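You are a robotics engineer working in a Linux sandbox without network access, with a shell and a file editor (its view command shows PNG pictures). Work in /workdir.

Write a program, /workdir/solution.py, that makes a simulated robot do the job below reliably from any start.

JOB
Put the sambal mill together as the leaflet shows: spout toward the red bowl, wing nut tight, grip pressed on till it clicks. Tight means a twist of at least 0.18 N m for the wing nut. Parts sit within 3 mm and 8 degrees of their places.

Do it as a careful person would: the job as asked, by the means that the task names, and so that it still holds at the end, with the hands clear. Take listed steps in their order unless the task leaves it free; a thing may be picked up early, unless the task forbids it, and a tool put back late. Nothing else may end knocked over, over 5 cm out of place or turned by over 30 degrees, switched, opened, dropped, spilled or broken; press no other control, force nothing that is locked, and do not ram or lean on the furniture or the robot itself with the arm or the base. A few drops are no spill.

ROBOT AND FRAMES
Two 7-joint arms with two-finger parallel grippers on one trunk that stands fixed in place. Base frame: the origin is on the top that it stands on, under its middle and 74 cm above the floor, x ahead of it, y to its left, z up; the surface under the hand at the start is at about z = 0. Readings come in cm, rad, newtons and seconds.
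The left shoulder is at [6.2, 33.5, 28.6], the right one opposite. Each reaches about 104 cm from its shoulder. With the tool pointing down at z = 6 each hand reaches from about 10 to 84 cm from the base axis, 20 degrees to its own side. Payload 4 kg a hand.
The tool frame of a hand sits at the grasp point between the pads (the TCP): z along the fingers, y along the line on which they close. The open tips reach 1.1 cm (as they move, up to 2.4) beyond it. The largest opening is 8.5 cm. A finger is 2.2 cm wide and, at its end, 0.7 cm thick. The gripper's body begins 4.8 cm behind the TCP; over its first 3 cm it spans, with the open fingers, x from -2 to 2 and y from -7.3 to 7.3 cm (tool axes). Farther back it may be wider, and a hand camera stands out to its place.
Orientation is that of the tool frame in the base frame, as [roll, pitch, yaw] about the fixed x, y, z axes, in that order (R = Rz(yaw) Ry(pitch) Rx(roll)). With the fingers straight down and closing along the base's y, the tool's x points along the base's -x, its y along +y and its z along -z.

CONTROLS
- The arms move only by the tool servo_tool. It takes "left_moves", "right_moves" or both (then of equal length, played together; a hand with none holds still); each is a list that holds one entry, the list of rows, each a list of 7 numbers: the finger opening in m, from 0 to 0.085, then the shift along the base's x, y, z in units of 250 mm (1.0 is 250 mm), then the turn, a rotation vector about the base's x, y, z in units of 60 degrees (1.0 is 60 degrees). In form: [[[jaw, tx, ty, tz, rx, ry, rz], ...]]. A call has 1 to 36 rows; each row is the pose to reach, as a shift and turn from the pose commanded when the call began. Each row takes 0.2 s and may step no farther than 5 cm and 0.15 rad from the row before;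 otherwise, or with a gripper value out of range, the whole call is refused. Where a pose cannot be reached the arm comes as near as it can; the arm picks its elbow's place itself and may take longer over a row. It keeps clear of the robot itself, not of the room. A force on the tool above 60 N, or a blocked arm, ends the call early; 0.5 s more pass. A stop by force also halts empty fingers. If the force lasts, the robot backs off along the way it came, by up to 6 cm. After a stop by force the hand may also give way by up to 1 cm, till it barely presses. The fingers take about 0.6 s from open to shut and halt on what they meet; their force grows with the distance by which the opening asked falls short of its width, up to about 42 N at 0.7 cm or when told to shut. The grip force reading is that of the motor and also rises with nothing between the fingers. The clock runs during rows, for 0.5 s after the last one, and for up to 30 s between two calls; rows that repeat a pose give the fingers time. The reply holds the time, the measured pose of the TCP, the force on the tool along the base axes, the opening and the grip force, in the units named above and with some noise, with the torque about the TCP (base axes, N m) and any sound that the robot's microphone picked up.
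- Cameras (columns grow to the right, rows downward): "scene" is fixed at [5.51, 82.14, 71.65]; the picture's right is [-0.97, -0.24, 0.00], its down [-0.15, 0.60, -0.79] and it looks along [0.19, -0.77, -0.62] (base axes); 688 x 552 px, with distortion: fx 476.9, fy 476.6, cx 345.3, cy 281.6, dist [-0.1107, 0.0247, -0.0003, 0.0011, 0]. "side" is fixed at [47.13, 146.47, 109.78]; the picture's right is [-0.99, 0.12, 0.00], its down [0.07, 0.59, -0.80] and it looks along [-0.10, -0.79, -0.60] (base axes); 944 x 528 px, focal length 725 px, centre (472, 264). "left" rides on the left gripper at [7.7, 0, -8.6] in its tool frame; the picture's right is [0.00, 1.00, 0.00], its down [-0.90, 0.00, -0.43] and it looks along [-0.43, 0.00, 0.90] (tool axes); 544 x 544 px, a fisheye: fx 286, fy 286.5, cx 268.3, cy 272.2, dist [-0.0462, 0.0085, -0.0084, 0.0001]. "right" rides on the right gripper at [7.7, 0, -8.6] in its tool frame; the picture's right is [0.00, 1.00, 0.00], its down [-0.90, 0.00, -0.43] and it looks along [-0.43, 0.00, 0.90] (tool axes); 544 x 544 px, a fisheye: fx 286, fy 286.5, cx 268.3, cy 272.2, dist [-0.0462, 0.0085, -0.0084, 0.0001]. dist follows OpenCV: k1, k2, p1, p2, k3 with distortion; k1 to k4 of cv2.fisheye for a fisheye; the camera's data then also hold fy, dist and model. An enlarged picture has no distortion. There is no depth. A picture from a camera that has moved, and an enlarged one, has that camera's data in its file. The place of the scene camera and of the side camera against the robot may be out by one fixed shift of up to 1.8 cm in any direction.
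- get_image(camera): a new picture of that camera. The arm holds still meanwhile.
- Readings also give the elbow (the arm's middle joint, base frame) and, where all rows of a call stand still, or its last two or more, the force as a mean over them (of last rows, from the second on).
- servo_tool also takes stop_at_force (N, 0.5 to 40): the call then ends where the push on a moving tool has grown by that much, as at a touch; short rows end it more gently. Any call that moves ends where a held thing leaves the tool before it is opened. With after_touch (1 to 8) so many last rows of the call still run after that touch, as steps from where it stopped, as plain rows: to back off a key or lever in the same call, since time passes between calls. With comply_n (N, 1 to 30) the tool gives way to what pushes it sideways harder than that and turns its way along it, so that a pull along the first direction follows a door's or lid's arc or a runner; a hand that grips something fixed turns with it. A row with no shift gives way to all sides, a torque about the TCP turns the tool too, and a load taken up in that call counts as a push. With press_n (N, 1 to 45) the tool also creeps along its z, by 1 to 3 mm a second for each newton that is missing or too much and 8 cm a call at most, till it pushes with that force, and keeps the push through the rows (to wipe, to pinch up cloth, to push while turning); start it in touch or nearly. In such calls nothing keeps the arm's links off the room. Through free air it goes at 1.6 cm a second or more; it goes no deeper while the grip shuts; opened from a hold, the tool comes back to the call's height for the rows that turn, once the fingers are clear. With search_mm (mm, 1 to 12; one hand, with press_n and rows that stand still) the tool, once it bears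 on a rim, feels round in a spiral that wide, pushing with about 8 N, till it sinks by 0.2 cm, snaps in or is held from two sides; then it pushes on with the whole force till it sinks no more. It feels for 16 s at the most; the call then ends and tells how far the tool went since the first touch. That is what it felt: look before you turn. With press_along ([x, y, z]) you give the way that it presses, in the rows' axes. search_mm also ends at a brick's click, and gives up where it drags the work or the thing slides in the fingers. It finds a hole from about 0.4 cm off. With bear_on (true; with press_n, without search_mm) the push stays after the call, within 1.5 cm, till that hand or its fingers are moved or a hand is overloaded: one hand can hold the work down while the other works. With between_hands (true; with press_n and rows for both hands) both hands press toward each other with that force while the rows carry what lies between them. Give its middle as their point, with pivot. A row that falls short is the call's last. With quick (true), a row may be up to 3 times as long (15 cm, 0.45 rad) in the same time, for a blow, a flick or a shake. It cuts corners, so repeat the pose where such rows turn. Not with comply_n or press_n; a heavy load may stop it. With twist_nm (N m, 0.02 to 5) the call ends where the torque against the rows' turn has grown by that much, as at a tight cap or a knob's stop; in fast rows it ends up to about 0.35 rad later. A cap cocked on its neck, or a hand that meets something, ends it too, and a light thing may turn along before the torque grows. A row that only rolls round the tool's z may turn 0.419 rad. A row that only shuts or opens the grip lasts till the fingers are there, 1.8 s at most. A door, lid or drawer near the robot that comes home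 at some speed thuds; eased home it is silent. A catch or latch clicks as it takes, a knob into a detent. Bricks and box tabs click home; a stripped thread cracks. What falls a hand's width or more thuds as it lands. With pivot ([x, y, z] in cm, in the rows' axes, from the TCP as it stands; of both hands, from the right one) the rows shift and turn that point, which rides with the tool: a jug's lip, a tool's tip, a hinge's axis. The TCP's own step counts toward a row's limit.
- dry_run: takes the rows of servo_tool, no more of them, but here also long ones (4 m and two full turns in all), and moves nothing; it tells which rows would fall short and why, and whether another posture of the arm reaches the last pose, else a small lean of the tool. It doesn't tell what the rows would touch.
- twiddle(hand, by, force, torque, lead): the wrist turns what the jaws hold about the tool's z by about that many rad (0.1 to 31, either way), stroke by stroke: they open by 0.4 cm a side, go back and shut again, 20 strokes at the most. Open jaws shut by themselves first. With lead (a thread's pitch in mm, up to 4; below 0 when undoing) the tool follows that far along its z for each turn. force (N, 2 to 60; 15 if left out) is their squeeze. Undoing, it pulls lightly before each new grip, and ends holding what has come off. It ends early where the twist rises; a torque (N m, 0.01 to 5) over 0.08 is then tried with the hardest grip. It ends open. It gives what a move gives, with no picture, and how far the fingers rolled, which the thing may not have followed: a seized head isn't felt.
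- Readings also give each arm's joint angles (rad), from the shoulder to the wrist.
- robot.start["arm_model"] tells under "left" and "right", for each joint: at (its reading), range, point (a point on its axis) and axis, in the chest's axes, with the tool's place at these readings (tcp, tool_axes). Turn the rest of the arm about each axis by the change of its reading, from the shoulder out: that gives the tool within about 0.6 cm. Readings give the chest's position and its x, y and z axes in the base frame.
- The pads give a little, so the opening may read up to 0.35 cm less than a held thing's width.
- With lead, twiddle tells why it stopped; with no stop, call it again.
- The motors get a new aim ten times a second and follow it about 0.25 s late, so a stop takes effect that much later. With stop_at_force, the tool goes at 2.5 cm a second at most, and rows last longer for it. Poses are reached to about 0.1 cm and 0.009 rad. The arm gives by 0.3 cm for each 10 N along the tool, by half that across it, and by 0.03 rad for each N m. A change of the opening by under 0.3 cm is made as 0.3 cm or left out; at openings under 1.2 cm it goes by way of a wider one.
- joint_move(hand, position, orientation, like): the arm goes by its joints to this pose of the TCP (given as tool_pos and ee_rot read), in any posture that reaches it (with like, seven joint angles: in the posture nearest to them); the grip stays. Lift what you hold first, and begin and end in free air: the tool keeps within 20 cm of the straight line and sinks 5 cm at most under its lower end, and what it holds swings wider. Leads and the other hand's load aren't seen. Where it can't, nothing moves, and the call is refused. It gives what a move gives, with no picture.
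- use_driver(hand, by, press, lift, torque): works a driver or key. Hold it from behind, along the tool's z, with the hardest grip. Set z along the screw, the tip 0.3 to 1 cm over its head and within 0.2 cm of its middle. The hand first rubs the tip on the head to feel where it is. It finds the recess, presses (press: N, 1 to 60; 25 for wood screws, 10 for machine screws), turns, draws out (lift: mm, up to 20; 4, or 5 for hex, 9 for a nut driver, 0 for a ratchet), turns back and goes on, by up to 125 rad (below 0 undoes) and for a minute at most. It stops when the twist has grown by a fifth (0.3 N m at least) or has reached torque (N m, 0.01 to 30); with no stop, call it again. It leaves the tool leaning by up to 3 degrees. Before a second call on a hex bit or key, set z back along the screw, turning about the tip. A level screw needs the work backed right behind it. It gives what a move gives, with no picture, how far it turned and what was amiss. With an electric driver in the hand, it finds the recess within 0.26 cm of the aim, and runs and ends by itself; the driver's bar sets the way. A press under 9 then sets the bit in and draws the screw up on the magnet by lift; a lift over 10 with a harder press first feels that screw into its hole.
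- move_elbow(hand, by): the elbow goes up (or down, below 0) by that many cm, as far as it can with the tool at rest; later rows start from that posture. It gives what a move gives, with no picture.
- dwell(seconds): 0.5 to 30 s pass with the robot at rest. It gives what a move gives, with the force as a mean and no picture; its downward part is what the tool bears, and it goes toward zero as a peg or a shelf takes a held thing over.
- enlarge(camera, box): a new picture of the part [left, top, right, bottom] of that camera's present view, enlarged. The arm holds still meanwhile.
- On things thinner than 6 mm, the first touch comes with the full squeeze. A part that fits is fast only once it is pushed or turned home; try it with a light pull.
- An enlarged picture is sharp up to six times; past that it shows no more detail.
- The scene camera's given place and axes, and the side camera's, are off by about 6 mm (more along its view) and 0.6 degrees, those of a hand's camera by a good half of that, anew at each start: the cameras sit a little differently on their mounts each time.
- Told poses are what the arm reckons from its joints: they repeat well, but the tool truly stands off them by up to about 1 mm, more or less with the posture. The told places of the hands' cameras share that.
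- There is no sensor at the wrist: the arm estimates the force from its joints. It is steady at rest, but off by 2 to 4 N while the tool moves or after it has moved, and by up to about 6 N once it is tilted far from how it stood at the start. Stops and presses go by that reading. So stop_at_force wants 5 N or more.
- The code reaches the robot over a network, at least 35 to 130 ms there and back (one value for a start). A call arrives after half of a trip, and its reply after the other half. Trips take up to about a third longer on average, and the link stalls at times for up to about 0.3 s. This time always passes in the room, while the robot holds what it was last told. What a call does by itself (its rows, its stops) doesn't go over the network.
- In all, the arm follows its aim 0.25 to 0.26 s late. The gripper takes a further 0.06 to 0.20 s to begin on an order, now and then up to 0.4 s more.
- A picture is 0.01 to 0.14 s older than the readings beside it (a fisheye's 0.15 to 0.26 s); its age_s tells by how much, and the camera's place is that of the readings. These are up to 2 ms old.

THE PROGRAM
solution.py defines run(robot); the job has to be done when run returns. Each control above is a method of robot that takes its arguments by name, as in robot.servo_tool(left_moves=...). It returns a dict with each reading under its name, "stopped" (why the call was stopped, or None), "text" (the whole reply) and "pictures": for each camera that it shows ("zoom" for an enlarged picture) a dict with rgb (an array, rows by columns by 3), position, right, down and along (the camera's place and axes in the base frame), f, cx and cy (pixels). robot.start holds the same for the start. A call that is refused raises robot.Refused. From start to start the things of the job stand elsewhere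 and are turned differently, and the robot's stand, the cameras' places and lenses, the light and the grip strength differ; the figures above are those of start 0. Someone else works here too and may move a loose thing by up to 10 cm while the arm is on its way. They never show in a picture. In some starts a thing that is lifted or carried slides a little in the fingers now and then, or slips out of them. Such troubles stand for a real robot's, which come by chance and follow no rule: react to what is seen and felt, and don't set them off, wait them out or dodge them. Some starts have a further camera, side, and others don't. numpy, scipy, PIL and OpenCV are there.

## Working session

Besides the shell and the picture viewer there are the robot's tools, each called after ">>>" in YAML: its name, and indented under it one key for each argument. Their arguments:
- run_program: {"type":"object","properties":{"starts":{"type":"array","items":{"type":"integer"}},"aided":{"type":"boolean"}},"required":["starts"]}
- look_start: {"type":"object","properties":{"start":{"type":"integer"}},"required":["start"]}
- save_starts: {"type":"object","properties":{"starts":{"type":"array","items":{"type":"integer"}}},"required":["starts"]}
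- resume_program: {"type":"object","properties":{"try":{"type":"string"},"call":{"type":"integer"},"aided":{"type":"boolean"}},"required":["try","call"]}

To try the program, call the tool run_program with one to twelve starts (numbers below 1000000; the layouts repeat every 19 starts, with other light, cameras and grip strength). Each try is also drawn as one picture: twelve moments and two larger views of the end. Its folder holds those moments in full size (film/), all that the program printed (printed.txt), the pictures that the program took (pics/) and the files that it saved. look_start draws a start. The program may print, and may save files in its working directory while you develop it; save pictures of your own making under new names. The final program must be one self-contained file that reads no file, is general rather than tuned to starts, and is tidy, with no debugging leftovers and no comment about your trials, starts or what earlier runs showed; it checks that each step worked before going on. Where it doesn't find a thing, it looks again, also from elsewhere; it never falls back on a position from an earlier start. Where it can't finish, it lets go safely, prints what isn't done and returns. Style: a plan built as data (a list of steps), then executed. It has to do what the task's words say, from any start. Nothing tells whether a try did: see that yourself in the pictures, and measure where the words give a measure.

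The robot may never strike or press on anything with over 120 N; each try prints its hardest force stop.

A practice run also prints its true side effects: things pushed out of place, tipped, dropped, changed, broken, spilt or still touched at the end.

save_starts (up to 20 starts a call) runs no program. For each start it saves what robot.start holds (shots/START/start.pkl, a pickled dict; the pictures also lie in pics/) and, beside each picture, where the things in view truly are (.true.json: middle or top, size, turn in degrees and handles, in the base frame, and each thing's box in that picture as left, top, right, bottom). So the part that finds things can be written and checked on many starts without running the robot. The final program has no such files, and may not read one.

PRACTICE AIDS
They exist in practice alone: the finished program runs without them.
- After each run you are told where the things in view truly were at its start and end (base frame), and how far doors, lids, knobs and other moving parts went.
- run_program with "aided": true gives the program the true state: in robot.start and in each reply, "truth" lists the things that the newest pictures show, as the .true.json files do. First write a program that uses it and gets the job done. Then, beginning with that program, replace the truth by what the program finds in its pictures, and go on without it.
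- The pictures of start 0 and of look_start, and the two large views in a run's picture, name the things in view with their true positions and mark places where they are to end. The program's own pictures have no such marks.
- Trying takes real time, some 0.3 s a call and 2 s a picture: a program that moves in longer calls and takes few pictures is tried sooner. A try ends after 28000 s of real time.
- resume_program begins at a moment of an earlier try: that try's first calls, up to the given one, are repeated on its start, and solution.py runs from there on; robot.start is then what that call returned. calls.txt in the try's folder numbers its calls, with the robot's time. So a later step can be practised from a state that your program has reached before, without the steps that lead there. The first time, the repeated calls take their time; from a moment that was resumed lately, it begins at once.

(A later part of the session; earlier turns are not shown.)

```bash
cd /workdir && cat src/75_survey.py src/82_find.py; cat dev/hook.py dev/h_log.py dev/mk.sh dev/ed.py
```

```text
# ---------------------------------------------------------------- finding things on the table

CELL = 0.5
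FLOOR_PLAN = np.stack(np.meshgrid(np.arange(-45, 85, CELL), np.arange(-80, 90, CELL), 0.0, indexing="ij"), -1)[:, :, 0]
NEAR_ROBOT = np.linalg.norm(FLOOR_PLAN - (15, 0, 0), axis=-1) < 42


def lay_out(view, height, table):
    """Lay the view over the floor plan at some height: give the pixels, where it shows them, and their colours."""
    if height not in view.plans:
        points = FLOOR_PLAN + height * UP
        pixels = view.project(points).astype(np.float32)
        shown = view.frames(pixels) & (np.linalg.norm(points - view.eye, axis=-1) < 2.2 * (view.eye[2] - height))
        shown[shown] = in_sight(view.eye, points[shown], view.blockers)
        logs = np.log(cv2.GaussianBlur(view.rgb, (0, 0), 1.2) + 6)
        detail = cv2.GaussianBlur(np.abs(logs[..., 1] - cv2.GaussianBlur(logs[..., 1], (0, 0), 2)), (0, 0), 2)
        colours = sample(np.dstack([logs[..., ::2] - logs[..., 1:2], detail]), pixels)
        if np.any(shown & table):
            colours -= np.median(colours[shown & table], axis=0)
        view.plans[height] = pixels, shown, colours
    return view.plans[height]


def silhouettes(view, places):
    """A mask of the picture that covers the things at these places."""
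    mask = np.zeros(view.rgb.shape[:2], np.uint8)
    for thing, pose in places.items():
        for solid in thing.shape.solids + thing.shape.plain:
            points = apply(pose, solid.edges(apply(inverse(pose), view.eye), 1.5)[:, 0])
            cv2.fillConvexPoly(mask, cv2.convexHull(view.project(points).astype(np.int32)), 255)
    return cv2.dilate(mask, np.ones((7, 7), np.uint8))


def colour_votes(views, thing, table, places):
    """For each point of the floor plan: how many views show the thing's colour, and how many show anything unknown."""
    votes = np.zeros((2,) + table.shape, int)
    for view in views:
        pixels, shown, colours = lay_out(view, thing.level, table)
        shown = shown & (sample(silhouettes(view, places), pixels) == 0)
        alike = [(low < colours[..., k]) & (colours[..., k] < high) for k, (low, high) in enumerate(thing.colour)]
        votes += [shown & np.all(alike, axis=0), shown]
    return votes


def patches(views, thing, table, zone, places):
    """The points of each patch in a zone of the table that has the thing's colour, those of the likeliest size first."""
    hits, seen = colour_votes(views, thing, table, places)
    labels, count = ndimage.label(ndimage.binary_dilation(table & (hits > 0.55 * seen)))
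    expected = np.prod(np.ptp(thing.outline(), axis=0)[:2] + CELL) / CELL ** 2
    found = []
    for patch in (labels == k + 1 for k in range(count)):
        if patch.sum() > 0.25 * expected and np.any(patch & zone):
            points = FLOOR_PLAN[patch]
            odd = np.abs(np.log([len(points) / expected, np.ptp(points, axis=0).max() / CELL / np.sqrt(expected)])).sum()
            found.append((odd - np.log(hits[patch].max()), points))
    return [patch for _, patch in sorted(found, key=lambda one: one[0])]


def match(thing, rests, reach, views, screens, plane=np.eye(3)):
    """Fit the thing near one of the poses in which it may rest, turned any way about the vertical."""
    found = []
    for rest in rests:
        points = apply(rest, thing.outline())
        middle = (points.min(axis=0) + points.max(axis=0)) / 2
        tipped = rest[2, 2] < 0.99
        period = 2 * np.pi if tipped else thing.period
        turns = np.linspace(0, period, 1 + int(period * np.ptp(points, axis=0)[:2].max() / 1.3), endpoint=False)
        for turn in turns:
            pose = frame(middle, turn) @ shifted(rest, -middle)
            found.append((*search(thing.shape, pose, views, reach, steps=int(np.clip(reach / 0.3, 4, 14)),
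                                  screens=screens, plane=plane), period))
    free = np.abs(plane[:2]).max(axis=0)
    fits = [refine(thing.shape, pose, views, np.r_[free, 0, 0, 0.2 * bool(period)], 0.5, screens)
            for pose, _, period in sorted(found, key=lambda one: one[1])[-4:]]
    return max(fits, key=lambda fit: fit.proof)


def densest(share, size):
    """The middle of the square of that size that is filled best, and how well it is."""
    filled = cv2.GaussianBlur(cv2.blur(share.astype(np.float32), (int(size / CELL) | 1,) * 2), (0, 0), 2)
    return FLOOR_PLAN[np.unravel_index(filled.argmax(), filled.shape)], filled.max()


def find_mill(views):
    """The pose of the mill, turned toward the bowl beside it, or None."""
    (green, seen), (red, _) = (colour_votes(views, thing, NEAR_ROBOT, {}) for thing in (MILL, BOWL))
    mill, green = densest(green / np.maximum(seen, 1), 12)
    bowl, red = densest(red / np.maximum(seen, 1) * (np.linalg.norm(FLOOR_PLAN - mill, axis=-1) < 24), 8)
    if min(green, red) < 0.4:
        return None
    guess = frame(mill, bearing(bowl - mill) - np.pi / 2)
    guess = search(MILL.shape, guess, views, 3.0, np.arange(-30, 31, 5) * DEG)[0]
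    return refine(MILL.shape, guess, views, slack=0.8).pose


def find_leaflet(views, mill):
    """The leaflet stands somewhere behind the mill and faces it."""
    found = [search(LEAFLET.shape, mill @ frame((20, y, 0)), views, 8, np.arange(-24, 25, 3) * DEG, 10)
             for y in (-16, 0, 16)]
    return refine(LEAFLET.shape, max(found, key=lambda one: one[1])[0], views, slack=1.2).pose


def table_round(mill, margin=0.0):
    """Which points of the floor plan are on the table that the mill is bolted to, and so far from its edge."""
    return box(mill, (-37, -62, -99), (45, 62, 99))(FLOOR_PLAN) < -margin


def room_round(mill, leaflet):
    """The walls behind and beside the table, and the sheet of the leaflet."""
    return [wall(apply(mill, (45, 0, 0)), -mill[:3, 0]), wall(apply(mill, (0, -79, 0)), mill[:3, 1]),
            box(leaflet @ frame(pitch=29.5 * DEG), (-0.3, -21.5, -2), (4, 21.5, 31)),
            box(leaflet, (10, -21.5, 0), (20, 21.5, 18))]


# ---------------------------------------------------------------- looking for things

def loose_parts(cell):
    return [part for part in PARTS if part not in cell.mounted + [hand.part for hand in cell.hands]]


def screens_near(cell, spot, without):
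    return [(thing.shape, place) for thing, place in cell.places.items()
            if thing not in without and np.linalg.norm(place[:2, 3] - spot[:2]) < 22]


def read_board(cell, view):
    """See which of the small rings are on the peg board, be it on a peg or beside one."""
    board = cell.places[PEG_BOARD]
    on_board = box(board, *PEG_BOARD.box)

    def blueness(points):
        red, _, blue = np.median(sample(view.rgb, view.project(points)), axis=0) + 6
        return np.log(blue / red)

    table = blueness(apply(board, grid(np.linspace(-6, 6, 9), (-4.5, 4.5), [0])))
    for ring, least, most in ((SPACER, -3, -0.35), (WASHER, -0.35, 0.45)):
        for rests, reach in ((PEGS, 0.4), ([(-3, 0, 0.7), (3, 0, 0.7)], 3.0)) * (ring in loose_parts(cell)):
            fit = match(ring, [board @ frame(rest) for rest in rests], reach, [view], [(PEG_BOARD.shape, board)])
            tint = blueness(apply(fit.pose, ring.outline()[8:] * (0.7, 0.7, 1))) - table
            if fit.support > SURE and least < tint < most and on_board(fit.pose[:3, 3] * (1, 1, 0)) < 0.1:
                cell.places[ring] = fit.pose
                break


def fit_again(thing, pose, views, screens):
    """Fit a thing that may have fallen to several views; it may also lean or lie on something."""
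    fit = match(thing, [pose], 1.5, views, screens)
    if fit.proof > 0.85:
        return fit
    tipped = [nudged(fit.pose, tilt * DEG * np.array([0, 0, 0, np.cos(way), np.sin(way), 0]))
              for tilt in (16, 34) for way in AROUND[::3]]
    starts = [shifted(pose, thing.foot(fit.pose) - thing.foot(pose)) for pose in tipped] + [shifted(fit.pose, 0.8 * UP)]
    found = sorted((search(thing.shape, start, views, 2.0, steps=7, screens=screens) for start in starts), key=lambda one: one[1])
    propped = max((refine(thing.shape, start, views, (0.4, 0.4, 0.4, 0.1, 0.1, 0.1), 1.0, screens)
                   for start in [fit.pose, found[-1][0], found[-2][0]]), key=lambda fit: fit.proof)
    return propped if propped.proof > fit.proof + 0.1 else fit


def identify(cell, wanted, patch, fallen):
    """Take an enlarged picture of a patch, and note which thing it is, if any; the grey parts are told apart by shape.

    What is in doubt, or may have fallen over, has to be borne out by pictures from other sides.
    """
    spot, extent = patch.mean(axis=0), np.ptp(patch, axis=0).max()
    stray = 0.5 * np.ptp(wanted.outline(), axis=0).max() * fallen
    corners = spot + np.array(grid((-1, 1), (-1, 1), [0])) * (0.5 * extent + max(stray, 2.5))
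    hand = cell.camera_over(patch + wanted.level * UP)
    if not hand:
        return
    views = [hand.look(np.vstack([corners, corners + wanted.outline()[:, 2].max() * UP]))]
    rivals = [part for part in loose_parts(cell) if part.colour is GREY and wanted.colour in (GREY, SPECK)]
    things = list(dict.fromkeys([wanted] + rivals))
    screens, found = screens_near(cell, spot, things), []
    for thing in things:
        reach = np.clip(0.5 * extent - 0.25 * np.ptp(thing.outline(), axis=0)[:2].min(), max(stray, 2), 6)
        found += [(thing, match(thing, [shifted(thing.resting(*tip), spot)], reach, views, screens))
                  for tip in [(0, 0), *thing.falls * (fallen and thing is wanted)]]
    for least, enough in ((0.3, 2) if fallen else (0.4, SURE), (0.4, CLEAR), (SURE, SURE)):
        best = max(fit.proof for _, fit in found)
        if not least < best < enough:
            break
        found = [(thing, fit) for thing, fit in found if fit.proof > 0.6 * best]
        views = cell.another_view(np.vstack([apply(fit.pose, thing.outline() * 1.2) for thing, fit in found]), views)
        found = [(thing, fit_again(thing, fit.pose, views, screens)) for thing, fit in found]
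    if best >= enough:
        thing, fit = max(found, key=lambda one: (one[1].proof >= enough) * (one[1].proof - 0.45) * one[1].shown)
        cell.places[thing] = fit.pose
        if thing is PEG_BOARD:
            read_board(cell, views[0])


def hunt(cell, things, views, zones, fallen=False):
    """Look for things in the views, and then from new places over one zone of the table after the other."""
    table = table_round(cell.places[MILL], 1.5)
    for obstacle in cell.fixtures + cell.obstacles([LEAFLET]) + [hand.arm.column for hand in cell.hands]:
        table &= obstacle(FLOOR_PLAN + UP) > 0.5
    tried = []
    for zone in zones:
        unseen = zone & table
        while True:
            for thing in things:
                for _ in range(4):
                    fresh = [] if thing in cell.places else [
                        patch for patch in patches(views, thing, table, zone, cell.places) if not any(
                            other is thing and np.linalg.norm(patch.mean(axis=0) - spot) < 1.5 for other, spot in tried)]
                    if not fresh:
                        break
                    tried.append((thing, fresh[0].mean(axis=0)))
                    identify(cell, thing, fresh[0], fallen)
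            if all(thing in cell.places for thing in things):
                return
            unseen &= colour_votes(views, NUT, table, cell.places)[1] < 2
            target, share = densest(unseen, 20)
            if share < 0.08:
                break
            away = np.linalg.norm(FLOOR_PLAN - target, axis=-1)
            hand = cell.camera_over(FLOOR_PLAN[unseen & (away < 22)], anew=True)
            views += [hand.look()] if hand else []
            unseen &= away > 12


def survey(cell, _):
    """Find the mill and the room round it, calibrate the cameras on it, and find everything on the table."""
    views = []
    for turn in (0, 0.35, -0.7, 0.35):
        for hand in cell.hands:
            hand.shift((0, 0, 3 * abs(turn), 0, 0.5 * turn, turn))
            views.append(hand.look())
        mill = find_mill(views)
        if mill is not None:
            break
    else:
        raise Trouble("the mill and the red bowl are nowhere to be seen")
    cell.places = {MILL: mill, LEAFLET: find_leaflet(views, mill)}
    cell.fixtures, cell.searching = TRUNK + room_round(mill, cell.places[LEAFLET]), True
    for hand in cell.hands:
        cell.make_room(hand)
        views += cell.calibrate(hand)
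    hunt(cell, [*TUBS, BOWL, PEG_BOARD, CRANK, GRIP, PAN, HOPPER, UPPER_BURR, LOWER_BURR, NUT, SPACER, WASHER], views, [True])
    cell.searching = False


def look_on_post(cell, part, place):
    """See whether a part that was lost over a post has come to rest on it."""
    post = min(cell.posts(), key=lambda post: np.linalg.norm(post[:2] - place[:2, 3]))
    rests = [frame(post + height * UP) for height in ((2,) if post[2] > 1 else (7, 11, 15, 19))]
    points = np.vstack([apply(rest, part.outline()) for rest in rests])
    for hand in cell.hands:
        cell.make_room(hand)
        tools = viewpoints(points.mean(axis=0), AROUND, (35, 50), (34, 44), [0])
        cell.take_view(hand, tools, np.zeros(len(tools)))
        fit = match(part, rests, 2.0, [hand.look(points)], cell.screens(part), np.array([UP, 0 * UP, UP]))
        if fit.support > SURE:
            cell.places[part] = fit.pose
            return


def find(cell, part):
    """Make sure that a part's place is known, unless it is in a hand."""
    if part in cell.places or any(hand.part is part for hand in cell.hands):
        return
    last = cell.last_seen.get(part, cell.places[MILL])
    away = np.linalg.norm(FLOOR_PLAN[..., :2] - last[:2, 3], axis=-1)
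    cell.searching = True
    try:
        if cell.on_post(last):
            look_on_post(cell, part, last)
        things = [part]
        if part in (SPACER, WASHER):
            things.insert(0, PEG_BOARD)
            cell.lose(PEG_BOARD)
        if part not in cell.places:
            hand = cell.camera_over(FLOOR_PLAN[away < 12], anew=True)
            hunt(cell, things, [hand.look()] if hand else [], [away < 15, away < 35, True], fallen=True)
        if part not in cell.places and not cell.on_post(last):
            look_on_post(cell, part, last)
    finally:
        cell.searching = False
    if part not in cell.places:
        raise Missing(f"the {part.name} is nowhere to be seen")


# ---- dev hook: logging, overlays, truth
import pickle, time, traceback, base64, zlib
LOG=open('log.txt','w'); DEV=dict(n=0,T={},pic=0,cell=None)
def log(*a): print(*a,file=LOG,flush=True)
def fmt(d): return f'{d[:3]} {(d[3:]/DEG).round(1)}'
_call=Hand.call
def call(h,control,**k):
    try: r=_call(h,control,**k)
    except Trouble as e: log('  REFUSED',e); raise
    DEV['n']+=1
    snd=[l.strip() for l in r['text'].split('\n') if 'heard' in l]
    opt={a:(np.round(b,1).tolist() if a!='hand' else '') for a,b in k.items() if a in('press_n','stop_at_force','twist_nm','search_mm')}
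    if control!='dwell' or h.part:
        log(f'[{DEV["n"]} {r["clock"]:.0f}s] {h.side[0]} {control[:5]}',opt or '',h.pose[:3,3],('z=%.2f'%h.load[2,3]) if h.part else '','F',h.read('wrist_force').round(1),'Mz',h.read('moment')[2],'w',h.width,h.stopped or '',*snd)
    if 'search_mm' in k: log('     ',r['text'].split('\n')[0][:300])
    if snd: print(f'[{DEV["n"]}]',*snd)
    return r
Hand.call=call
_view=Hand.view
def view(h,p): return _view(h,p)
class Spy:
    def __init__(s,r): s._r=r; s.start=r.start; s.Refused=r.Refused; DEV['T'].update({t['name']:t for t in r.start.get('truth') or []})
    def __getattr__(s,n):
        f=getattr(s._r,n)
        def g(**k):
            x=f(**k)
            if n in('get_image','enlarge'): DEV['n']+=1
            for t in x.get('truth') or []:
                o=DEV['T'].get(t['name']); c=DEV['cell']
                if o and c and np.linalg.norm(np.subtract(o['centre'],t['centre']))>0.5 and not any(h.part and h.part.name==t['name'] for h in c.hands): log('  TRUTH moved',t['name'],o['centre'],'->',t['centre'],t.get('yaw'))
                DEV['T'][t['name']]=t
            return x
        return g
def dump(tag,views,items,screens=(),fixes=None):
    ims=[]
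    for v in views[:3]:
        im=np.clip((v.rgb/255.)**.7*255,0,255).astype(np.uint8).copy()
        for k,(sh,pose) in enumerate(items):
            pts,_,_=visible_edges(sh,pose,v,max(0.05,9*v.pixel_size(pose[:3,3])),[(t,p) for t,p in list(items)+list(screens) if t is not sh])
            if len(pts):
                for u in v.project(apply(pose,pts),fixes[list(dict.fromkeys(w.lens for w in views)).index(v.lens)] if fixes else None): cv2.circle(im,(int(u[0]*16),int(u[1]*16)),18,((255,255,0),(0,255,255))[k>0],-1,cv2.LINE_AA,4)
        ims.append(cv2.resize(im,(600,600),interpolation=cv2.INTER_AREA))
    cv2.imwrite(f'ov{DEV["n"]:03d}_{tag}.jpg',np.hstack(ims)[...,::-1],[1,80])
NAMES={id(t.shape):t.name for t in PARTS+TUBS+[MILL,BOWL,PEG_BOARD,LEAFLET]}
_refine=refine
def refine(shape,pose,views,doubt=FLAT,slack=.25,screens=(),camera_doubt=(0,)*6,anchor=None):
    import sys
    f=_refine(shape,pose,views,doubt,slack,screens,camera_doubt,anchor); who=sys._getframe(1).f_code.co_name; name=NAMES.get(id(shape),'?')
    if who in('sight','fitted','follow_base','calibrate','inspect','confirm'):
        log(f'    fit {who} {name}',fmt(difference(pose,f.pose)),'sup %.2f'%f.support,*([x[:3,3] for x in f.fixes] if any(camera_doubt) else []))
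        if who!='calibrate' and (who!='sight' or f.support<.6): dump(who+'_'+name.split()[-1],views,[(shape,f.pose)]+([anchor] if anchor else []),screens,f.fixes)
    return f
def save_state(c,tag):
    st=dict(n=DEV['n'],places={t.name:p for t,p in c.places.items()},mounted=[t.name for t in c.mounted],fix=[h.lens.fix for h in c.hands],jaw=[h.jaw for h in c.hands],
      held=[(h.part.name if h.part else None,h.held,h.span) for h in c.hands],T=DEV['T'],start={k:(v if k!='pictures' else {s:{**p,'rgb':p['rgb'][:,:,:0]} for s,p in v.items() if s in('left','right')}) for k,v in c.robot.start.items() if k in('pictures','arm_model','chest position','chest axes')})
    open(f'state_{tag}.txt','w').write(base64.b64encode(zlib.compress(pickle.dumps(st))).decode()); log('STATE',tag,DEV['n'])
def truth_find(c,part):
    if part not in c.places:
        c.hands[0].look(); c.hands[1].look(); c.robot.get_image(camera='scene'); t=DEV['T'][part.name]; log('  FIND',t); c.places[part]=true_pose(t)
        if t.get('tilt',0)>20: print('DROPPED',t); raise SystemExit
def wrap_steps():
    for k,s in enumerate(PLAN):
        def act(c,seat,f=s.action,s=s,k=k):
            DEV['cell']=c; log('==',s.what,'rss',__import__('resource').getrusage(0).ru_maxrss//1024,'cpu',round(time.process_time()))
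            try: f(c,seat)
            except Trouble as e: log('  TROUBLE',e); raise
            if seat: log('  TRUTH',{a:b for a,b in DEV['T'].get(seat.part.name,{}).items() if a in('centre','foot_top_z','yaw','tilt')})
            save_state(c,k)
        s.action=act
def snap(h):
    h.other.look(apply(h.load,h.part.outline()*1.5)); T=DEV['T']; t=T.get(h.part.name)
    if t: log('   snap',t['foot_top_z'],t['yaw'],'crank',T['crank']['foot_top_z'],T['crank']['yaw'],'washer',T['nylon washer']['foot_top_z'],T['nylon washer']['yaw'])
def dev_tight(c,h):
    log('   TIGHT z',h.load[2,3].round(2))
    if not DEV.get('over'): return
    y0=yaw_of(h.pose); out=[]; n0=None
    for k in range(22):
        m=np.mean([c.robot.dwell(seconds=.5)[h.side+'_moment'][2] for _ in range(5)])
        h.other.look(apply(h.load,NUT.outline()*1.5)); n=DEV['T']['wing nut']['yaw']; n0=n if n0 is None else n0
        out.append('%.0f/%.0f:%.2f'%(wrap(y0-yaw_of(h.pose))/DEG,wrap(n0-n,360),m))
        if any('crack' in s for s in h.sounds) or abs(m)>1.3: break
        stroke(h,(1 if k<8 else 3)/180,3)
    log('OVER',' '.join(out),h.sounds)
_match=match
def match(thing,rests,reach,views,screens,plane=np.eye(3)):
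    f=_match(thing,rests,reach,views,screens,plane); DEV.setdefault('m',[]).append((thing,f,views)); return f
_identify=identify
def identify(c,wanted,patch,fallen):
    DEV['m']=[]; old=dict(c.places); t0=time.process_time(); _identify(c,wanted,patch,fallen)
    new=[t for t in c.places if c.places[t] is not old.get(t)]; out=[]
    for t in new:
        tt=DEV['T'].get({'chilli tub':'sealed chilli tub','shallot tub':'sealed shallot tub','red bowl':'sambal bowl'}.get(t.name,t.name)); p=c.places[t]
        if tt and tt['tilt']<5:
            tp=true_pose(tt); e=np.linalg.norm((p-tp)[:3,3]); ey=abs(wrap(yaw_of(p)-yaw_of(tp)-(t in TUBS)*np.pi/2,t.period))/DEG if t.period>2 else 0
            out.append(f'{t.name} err {e:.2f},{ey:.0f}'+' BAD'*bool(e>.5 or ey>6))
        else: out.append(f'{t.name} {p[:3,3]} tilt {tilt_of(p)/DEG:.0f} {tt and (tt["centre"],tt["tilt"])}')
    log(' IDENT',wanted.name,patch.mean(axis=0)[:2].round(0),len(patch),'|',*[f'{t.name.split()[0][:5]}{f.support*100:.0f}' for t,f,_ in DEV['m']],'|',*out,f'{time.process_time()-t0:.0f}s')
    if DEV['m']:
        t,f,v=max([m for m in DEV['m'] if m[0] in new] or DEV['m'],key=lambda m:m[1].support); dump('ident_'+t.name.split()[-1],v,[(t.shape,f.pose)])
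wrap_steps()
_run=run
def run(robot):
    try: _run(Spy(robot))
    except SystemExit: pass
    finally:
        import resource; log('RSS MB',resource.getrusage(0).ru_maxrss//1024)
#!/bin/bash
cd /workdir; cat src/*.py dev/common.py dev/hook.py "$@" > solution.py; python -c "import ast;ast.parse(open('solution.py').read())"
def ed(name,*pairs):
    import glob
    p,=glob.glob(f'/workdir/src/{name}*') if not name.endswith('.py') else ['/workdir/'+name]; s=open(p).read()
    for old,new in zip(pairs[::2],pairs[1::2]):
        if isinstance(old,tuple):
            a=s.index(old[0]); b=s.index(old[1],a+1) if old[1] else len(s); s=s[:a]+new+s[b:]
        else:
            assert s.count(old)==1,(name,s.count(old),old); s=s.replace(old,new)
    open(p,'w').write(s)
```

```bash
cd /workdir && ls runs/030_start79 | head -50; cat runs/030_start79/printed.txt | cut -c1-220 | head -60
```

```text
calls.txt
film
film.png
log.txt
ov034_ident_tub.jpg
ov035_ident_tub.jpg
ov039_ident_bowl.jpg
ov043_ident_spacer.jpg
ov047_ident_crank.jpg
ov051_ident_grip.jpg
ov052_ident_pan.jpg
ov056_ident_hopper.jpg
ov060_ident_burr.jpg
ov064_ident_burr.jpg
ov068_ident_nut.jpg
ov090_fitted_pan.jpg
ov093_fitted_pan.jpg
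ov099_fitted_pan.jpg
ov103_inspect_pan.jpg
ov125_fitted_burr.jpg
ov128_fitted_burr.jpg
ov141_fitted_burr.jpg
ov146_fitted_burr.jpg
ov150_fitted_burr.jpg
ov154_inspect_burr.jpg
ov178_fitted_spacer.jpg
ov181_fitted_spacer.jpg
ov188_fitted_spacer.jpg
ov192_inspect_spacer.jpg
ov215_fitted_burr.jpg
ov218_fitted_burr.jpg
ov223_fitted_burr.jpg
ov227_inspect_burr.jpg
ov249_fitted_hopper.jpg
ov252_fitted_hopper.jpg
ov257_fitted_hopper.jpg
ov261_inspect_hopper.jpg
ov272_sight_crank.jpg
ov281_follow_base_burr.jpg
ov283_fitted_crank.jpg
ov286_fitted_crank.jpg
ov290_fitted_crank.jpg
ov294_inspect_crank.jpg
ov317_fitted_washer.jpg
ov320_fitted_washer.jpg
ov324_fitted_washer.jpg
ov328_inspect_washer.jpg
ov350_fitted_nut.jpg
ov353_fitted_nut.jpg
ov424_inspect_nut.jpg
brass spacer in the lower burr: the left arm was stopped: stopped (left hand): the arm was blocked (hand on something outside); the commanded pose is now the measured one
The wing nut bears a twist of 0.27 N m.
[465] heard: snap
The mill is assembled.
```

```bash
cd /workdir && awk '/== lower burr/,/== upper burr/' runs/030_start79/log.txt | cut -c1-200 | sed -n 14,110p
```

```text
[117 298s] l servo  [29.43  9.91  4.77] z=2.05 F [ 0.5 -0.5 -3.1] Mz -0.28 w 5.62 
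[118 299s] l servo  [29.43  9.93 11.64] z=8.92 F [ 2.2 -0.2 -4.9] Mz -0.2 w 5.62 
[119 304s] l joint  [27.64  5.74 32.35] z=29.81 F [ 0.5  1.1 -4.9] Mz -0.15 w 5.62 
[120 307s] l joint  [18.62 -2.36 26.52] z=23.80 F [ 0.7  1.3 -3.4] Mz -0.23 w 5.62 
[121 308s] r servo  [ 35.02 -46.54  42.55]  F [ 2.1  1.2 -0.9] Mz -0.11 w 8.53 
[122 313s] r joint  [ 28.69 -37.85  32.13]  F [1.5 0.7 0.7] Mz 0.17 w 8.53 
    fit fitted lower burr [0.04 0.04 0.04] [ 0.2  0.3 -0. ] sup 0.90 [-0.04  0.05 -0.07] [0.11 0.08 0.04]
    fit fitted lower burr [-0.11 -0.11  0.06] [0.2 0.3 0. ] sup 0.90 [-0.04  0.05 -0.07] [0.11 0.07 0.03]
[126 321s] l servo {'stop_at_force': 12.0} [18.6  -2.39 24.31] z=21.63 F [ 0.2  0.  -5.2] Mz -0.09 w 5.62 
    fit fitted lower burr [ 0.05  0.03 -0.05] [ 0. -0. -0.] sup 0.91 [-0.04  0.03 -0.02] [0.09 0.05 0.1 ]
[129 324s] l servo {'stop_at_force': 12.0} [18.51 -2.46 23.9 ] z=21.18 F [-1.1 -0.6 -3.3] Mz -0.16 w 5.62 
[130 332s] l servo {'stop_at_force': 7.0} [18.53 -2.45 16.75] z=14.03 F [-1.   1.  -3.3] Mz -0.27 w 5.62 
[131 339s] l servo {'stop_at_force': 7.0} [18.54 -2.45 10.73] z=8.01 F [-1.1  0.5 -1.1] Mz -0.22 w 5.62 stopped in row 33 (left hand): the force on the tool changed by as much as was asked; the comman
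[132 340s] l servo {'press_n': 5.0} [18.59 -2.49 10.73] z=8.00 F [-1.3  1.4  3.4] Mz -0.16 w 5.62 
[133 342s] l servo {'press_n': 5.0} [18.61 -2.54 10.71] z=7.99 F [0.6 0.4 0.6] Mz -0.2 w 5.62 
[134 343s] l servo {'press_n': 5.0} [18.69 -2.58 10.72] z=8.00 F [-0.8  0.2  0.4] Mz -0.12 w 5.62 
[135 344s] l servo {'press_n': 5.0} [18.73 -2.6  10.71] z=7.99 F [1.4 1.1 2.3] Mz -0.1 w 5.62 
[136 345s] l servo {'press_n': 5.0} [18.78 -2.63 10.68] z=7.96 F [-1.8  1.   1.8] Mz -0.25 w 5.62 
[137 346s] l servo {'press_n': 5.0} [18.81 -2.65 10.62] z=7.89 F [-0.8  1.2 -0.9] Mz -0.06 w 5.62 
[138 348s] l servo {'press_n': 5.0} [18.92 -2.67 10.22] z=7.49 F [-0.3 -2.3 -3.2] Mz -0.03 w 5.62 
[139 350s] l servo {'stop_at_force': 7.0} [18.95 -2.68  8.61] z=5.88 F [-0.5  1.5  0.7] Mz -0.21 w 5.62 
    fit fitted lower burr [ 0.02 -0.02 -0.17] [-1.4  0.1 -0. ] sup 0.62 [-0.06 -0.1  -0.05] [0.21 0.03 0.29]
    fit fitted lower burr [ 0.   -0.13 -0.09] [-8.7  0.   0. ] sup 0.71 [-0.06 -0.08 -0.03] [0.18 0.01 0.13]
    fit fitted lower burr [ 0.   -0.01  0.01] [ 0.1 -0.5  0. ] sup 0.74 [-0.06 -0.07 -0.05] [0.21 0.03 0.29]
[142 359s] l servo  [18.92 -2.63  9.27] z=6.29 F [ 1.   0.9 -5.5] Mz -0.11 w 5.62 
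[143 360s] l servo {'stop_at_force': 12.0} [18.9  -2.9   9.39] z=6.57 F [ 1.1  2.9 -2.3] Mz -0.09 w 5.51 
[144 361s] l servo {'stop_at_force': 12.0} [18.89 -2.97  9.33] z=6.51 F [-1.1  5.6  0. ] Mz -0.14 w 5.47 
    fit fitted lower burr [-0.   -0.05  0.01] [ 0.2  2.  -0. ] sup 0.93 [-0.06 -0.03 -0.01] [ 0.12 -0.03 -0.09]
[147 364s] l servo {'stop_at_force': 12.0} [18.86 -2.96  8.71] z=5.90 F [ 1.   3.5 -2.1] Mz -0.03 w 5.47 
[148 365s] l servo {'stop_at_force': 7.0} [18.86 -2.96  8.61] z=5.79 F [ 1.5  4.  -0.2] Mz -0.05 w 5.47 
    fit fitted lower burr [ 0.01 -0.14  0.18] [ 0.1 -0.1  0. ] sup 0.89 [-0.05  0.08 -0.07] [ 0.13 -0.03 -0.14]
[151 370s] l servo  [18.86 -2.94  8.61]  F [ 1.6 -0.7  0.2] Mz -0.16 w 6.37 
[152 373s] l servo  [18.48 -4.73  9.96]  F [ 2.9  0.  -1.2] Mz 0.07 w 6.37 
    fit inspect lower burr [ 0.01 -0.06 -0.15] [-5.6  0.7 -0. ] sup 0.86
  TRUTH {'centre': [19.0, -2.0, 7.4], 'yaw': -147.0, 'tilt': 0, 'foot_top_z': [5.9, 8.9]}
STATE 2 154
== brass spacer in the lower burr rss 261 cpu 112
  REFUSED the right arm refused: it found no way there; nothing moved
  REFUSED the right arm refused: it found no way there; nothing moved
[155 380s] r joint  [ 22.45 -43.06  46.74]  F [ 3.3  0.2 -0.9] Mz -0.42 w 8.53 
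  REFUSED the right arm refused: it found no way there; nothing moved
  REFUSED the right arm refused: it found no way there; nothing moved
  REFUSED the right arm refused: it found no way there; nothing moved
  REFUSED the right arm refused: it found no way there; nothing moved
  REFUSED the right arm refused: it found no way there; nothing moved
  REFUSED the right arm refused: it found no way there; nothing moved
  REFUSED the right arm refused: it found no way there; nothing moved
  REFUSED the right arm refused: it found no way there; nothing moved
  REFUSED the right arm refused: it found no way there; nothing moved
  REFUSED the right arm refused: it found no way there; nothing moved
[156 386s] l joint  [22.05 -2.15 11.55]  F [-5.3 -5.3  6.5] Mz 0.35 w 6.59 stopped (left hand): the arm was blocked (hand on something outside); the commanded pose is now the measured one
  TROUBLE the left arm was stopped: stopped (left hand): the arm was blocked (hand on something outside); the commanded pose is now the measured one
[157 388s] l servo  [24.74 -7.14 18.39]  F [ 3.4  0.5 -1. ] Mz 0.02 w 6.34 
== brass spacer in the lower burr rss 261 cpu 117
[158 394s] r joint  [ 35.01 -46.57  42.63]  F [1.1 1.3 1.4] Mz -0.03 w 8.53 
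[159 395s] l servo  [24.75 -7.1  18.4 ]  F [ 3.5  0.4 -1.1] Mz 0.02 w 3.64 
[160 399s] l joint  [  8.65 -14.33  10.7 ]  F [ 3.3  0.5 -0.8] Mz -0.01 w 3.64 
    fit sight brass spacer [-0.11  0.03 -0.06] [0. 0. 0.] sup 0.95
[163 402s] l servo {'stop_at_force': 9.0} [  6.65 -13.09   7.95]  F [ 3.6 -0.6  1. ] Mz 0.13 w 3.64 
    fit sight brass spacer [-0.    0.02 -0.05] [0. 0. 0.] sup 0.97
[165 405s] l servo {'stop_at_force': 9.0} [  5.08 -12.     5.67]  F [ 3.1 -1.3  0. ] Mz -0.17 w 3.64 
    fit sight brass spacer [-0.04  0.01 -0.07] [0. 0. 0.] sup 0.97
[167 407s] l servo {'stop_at_force': 9.0} [  3.84 -11.07   3.73]  F [ 2.9 -1.8  1.6] Mz -0.12 w 3.64 
    fit sight brass spacer [ 0.04 -0.06 -0.04] [0. 0. 0.] sup 0.96
[169 408s] l servo  [  3.8  -11.06   3.73]  F [ 2.8 -1.7  1.8] Mz -0.1 w 2.23 
[170 410s] l servo  [  3.81 -11.06   5.71] z=3.58 F [ 2.  -1.3 -0.3] Mz -0.17 w 2.23 
[171 411s] l servo  [  3.84 -11.09  12.71] z=10.58 F [2.4 0.2 0.5] Mz -0.02 w 2.23 
[172 414s] l joint  [ 4.44 -1.07 37.68] z=35.55 F [ 1.9 -0.4 -1.2] Mz -0.16 w 2.23 
[173 418s] l joint  [18.6  -2.45 25.96] z=23.83 F [-1.9  1.5  0.3] Mz -0.45 w 2.23 
[174 420s] r servo  [ 34.99 -46.55  42.63]  F [1.2 1.3 1.3] Mz -0.03 w 8.53 
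[175 424s] r joint  [ 29.89 -12.78  27.81]  F [ 1.2 -1.4 -0.4] Mz 0.08 w 8.53 
    fit fitted brass spacer [-0.11 -0.16  0.21] [0. 0. 0.] sup 0.92 [-0.02  0.1  -0.42] [ 0.   0.1 -0. ]
    fit fitted brass spacer [ 0.14  0.08 -0.09] [ 0.3 -0.2 -0. ] sup 0.86 [-0.03  0.03  0.43] [ 0.01  0.1  -0.02]
[179 432s] l servo {'stop_at_force': 12.0} [18.73 -2.28 23.55] z=21.63 F [-1.1  0.2  1. ] Mz -0.39 w 2.23 
    fit fitted brass spacer [-0.12 -0.13  0.05] [-0.3  0.1  0. ] sup 0.93 [-0.05  0.05 -0.49] [ 0.01  0.   -0.01]
[182 435s] l servo {'stop_at_force': 12.0} [18.8  -2.13 23.05] z=21.17 F [-0.6  0.4 -1.2] Mz -0.27 w 2.23 
[183 437s] l servo {'stop_at_force': 7.0} [18.8  -2.12 22.87] z=20.99 F [-2.2  0.5  1.1] Mz -0.36 w 2.23 stopped in row 4 (left hand): the force on the tool changed by as much as was asked; the comman
[184 448s] l servo {'press_n': 7.0, 'search_mm': 2.5} [18.5  -2.48 14.93] z=13.06 F [0.4 1.1 0.9] Mz -0.2 w 2.23 
      clock: 448.1
[185 452s] l servo {'stop_at_force': 7.0} [18.48 -2.47 11.46] z=9.59 F [-0.2  3.   6.9] Mz -0.32 w 2.23 
[186 459s] l servo {'press_n': 7.0, 'search_mm': 2.5} [18.52 -2.54 11.46] z=9.59 F [-1.3  0.5 -0.7] Mz -0.04 w 2.23 stopped in row 2 (left hand): it sank and bears again, or is held from two sides; th
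      clock: 458.8
    fit fitted brass spacer [ 0.27  0.26 -0.17] [-2.6  2.9 -0. ] sup 0.87 [-0.03  0.03 -0.14] [-0.    0.09  0.02]
  TRUTH moved brass spacer [19.1, -2.0, 9.7] -> [19.0, -2.0, 8.9] 177.0
[189 463s] l servo  [18.52 -2.54 11.46]  F [-0.4  0.1 -1.1] Mz -0.09 w 2.95 
[190 464s] l servo  [14.34 -6.56 18.37]  F [0.3 0.9 0.2] Mz -0.26 w 2.95 
    fit inspect brass spacer [-0.02  0.02 -0.01] [0.2 0.5 0. ] sup 0.86
  TRUTH {'centre': [19.0, -2.0, 8.9], 'yaw': 177.0, 'tilt': 0, 'foot_top_z': [8.6, 9.2]}
STATE 3 192
== upper burr on the spacer rss 261 cpu 132
```

```bash
cd /workdir && sed -n 125,175p runs/030_start79/calls.txt | cut -c1-260
```

```text
125 314.7 s enlarge
126 321.2 s servo_tool
127 321.3 s enlarge
128 321.4 s enlarge
129 324.2 s servo_tool
130 332.0 s servo_tool
131 339.2 s servo_tool
132 340.4 s servo_tool
133 341.6 s servo_tool
134 342.8 s servo_tool
135 344.0 s servo_tool
136 345.2 s servo_tool
137 346.4 s servo_tool
138 347.6 s servo_tool
139 350.1 s servo_tool
140 350.2 s enlarge
141 350.3 s enlarge
142 358.8 s servo_tool
143 359.8 s servo_tool
144 360.6 s servo_tool
145 360.7 s enlarge
146 360.8 s enlarge
147 364.1 s servo_tool
148 365.1 s servo_tool
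149 365.2 s enlarge
150 365.3 s enlarge
151 369.7 s servo_tool
152 373.0 s servo_tool
153 373.1 s enlarge
154 373.2 s enlarge
155 380.3 s joint_move
156 385.9 s joint_move
157 387.6 s servo_tool
158 393.8 s joint_move
159 395.4 s servo_tool
160 398.6 s joint_move
161 399.7 s dwell
162 399.8 s enlarge
163 402.2 s servo_tool
164 402.3 s enlarge
165 404.6 s servo_tool
166 404.7 s enlarge
167 406.8 s servo_tool
168 406.9 s enlarge
169 408.1 s servo_tool
170 409.5 s servo_tool
171 410.9 s servo_tool
172 413.8 s joint_move
173 418.5 s joint_move
174 419.5 s servo_tool
175 423.7 s joint_move
```

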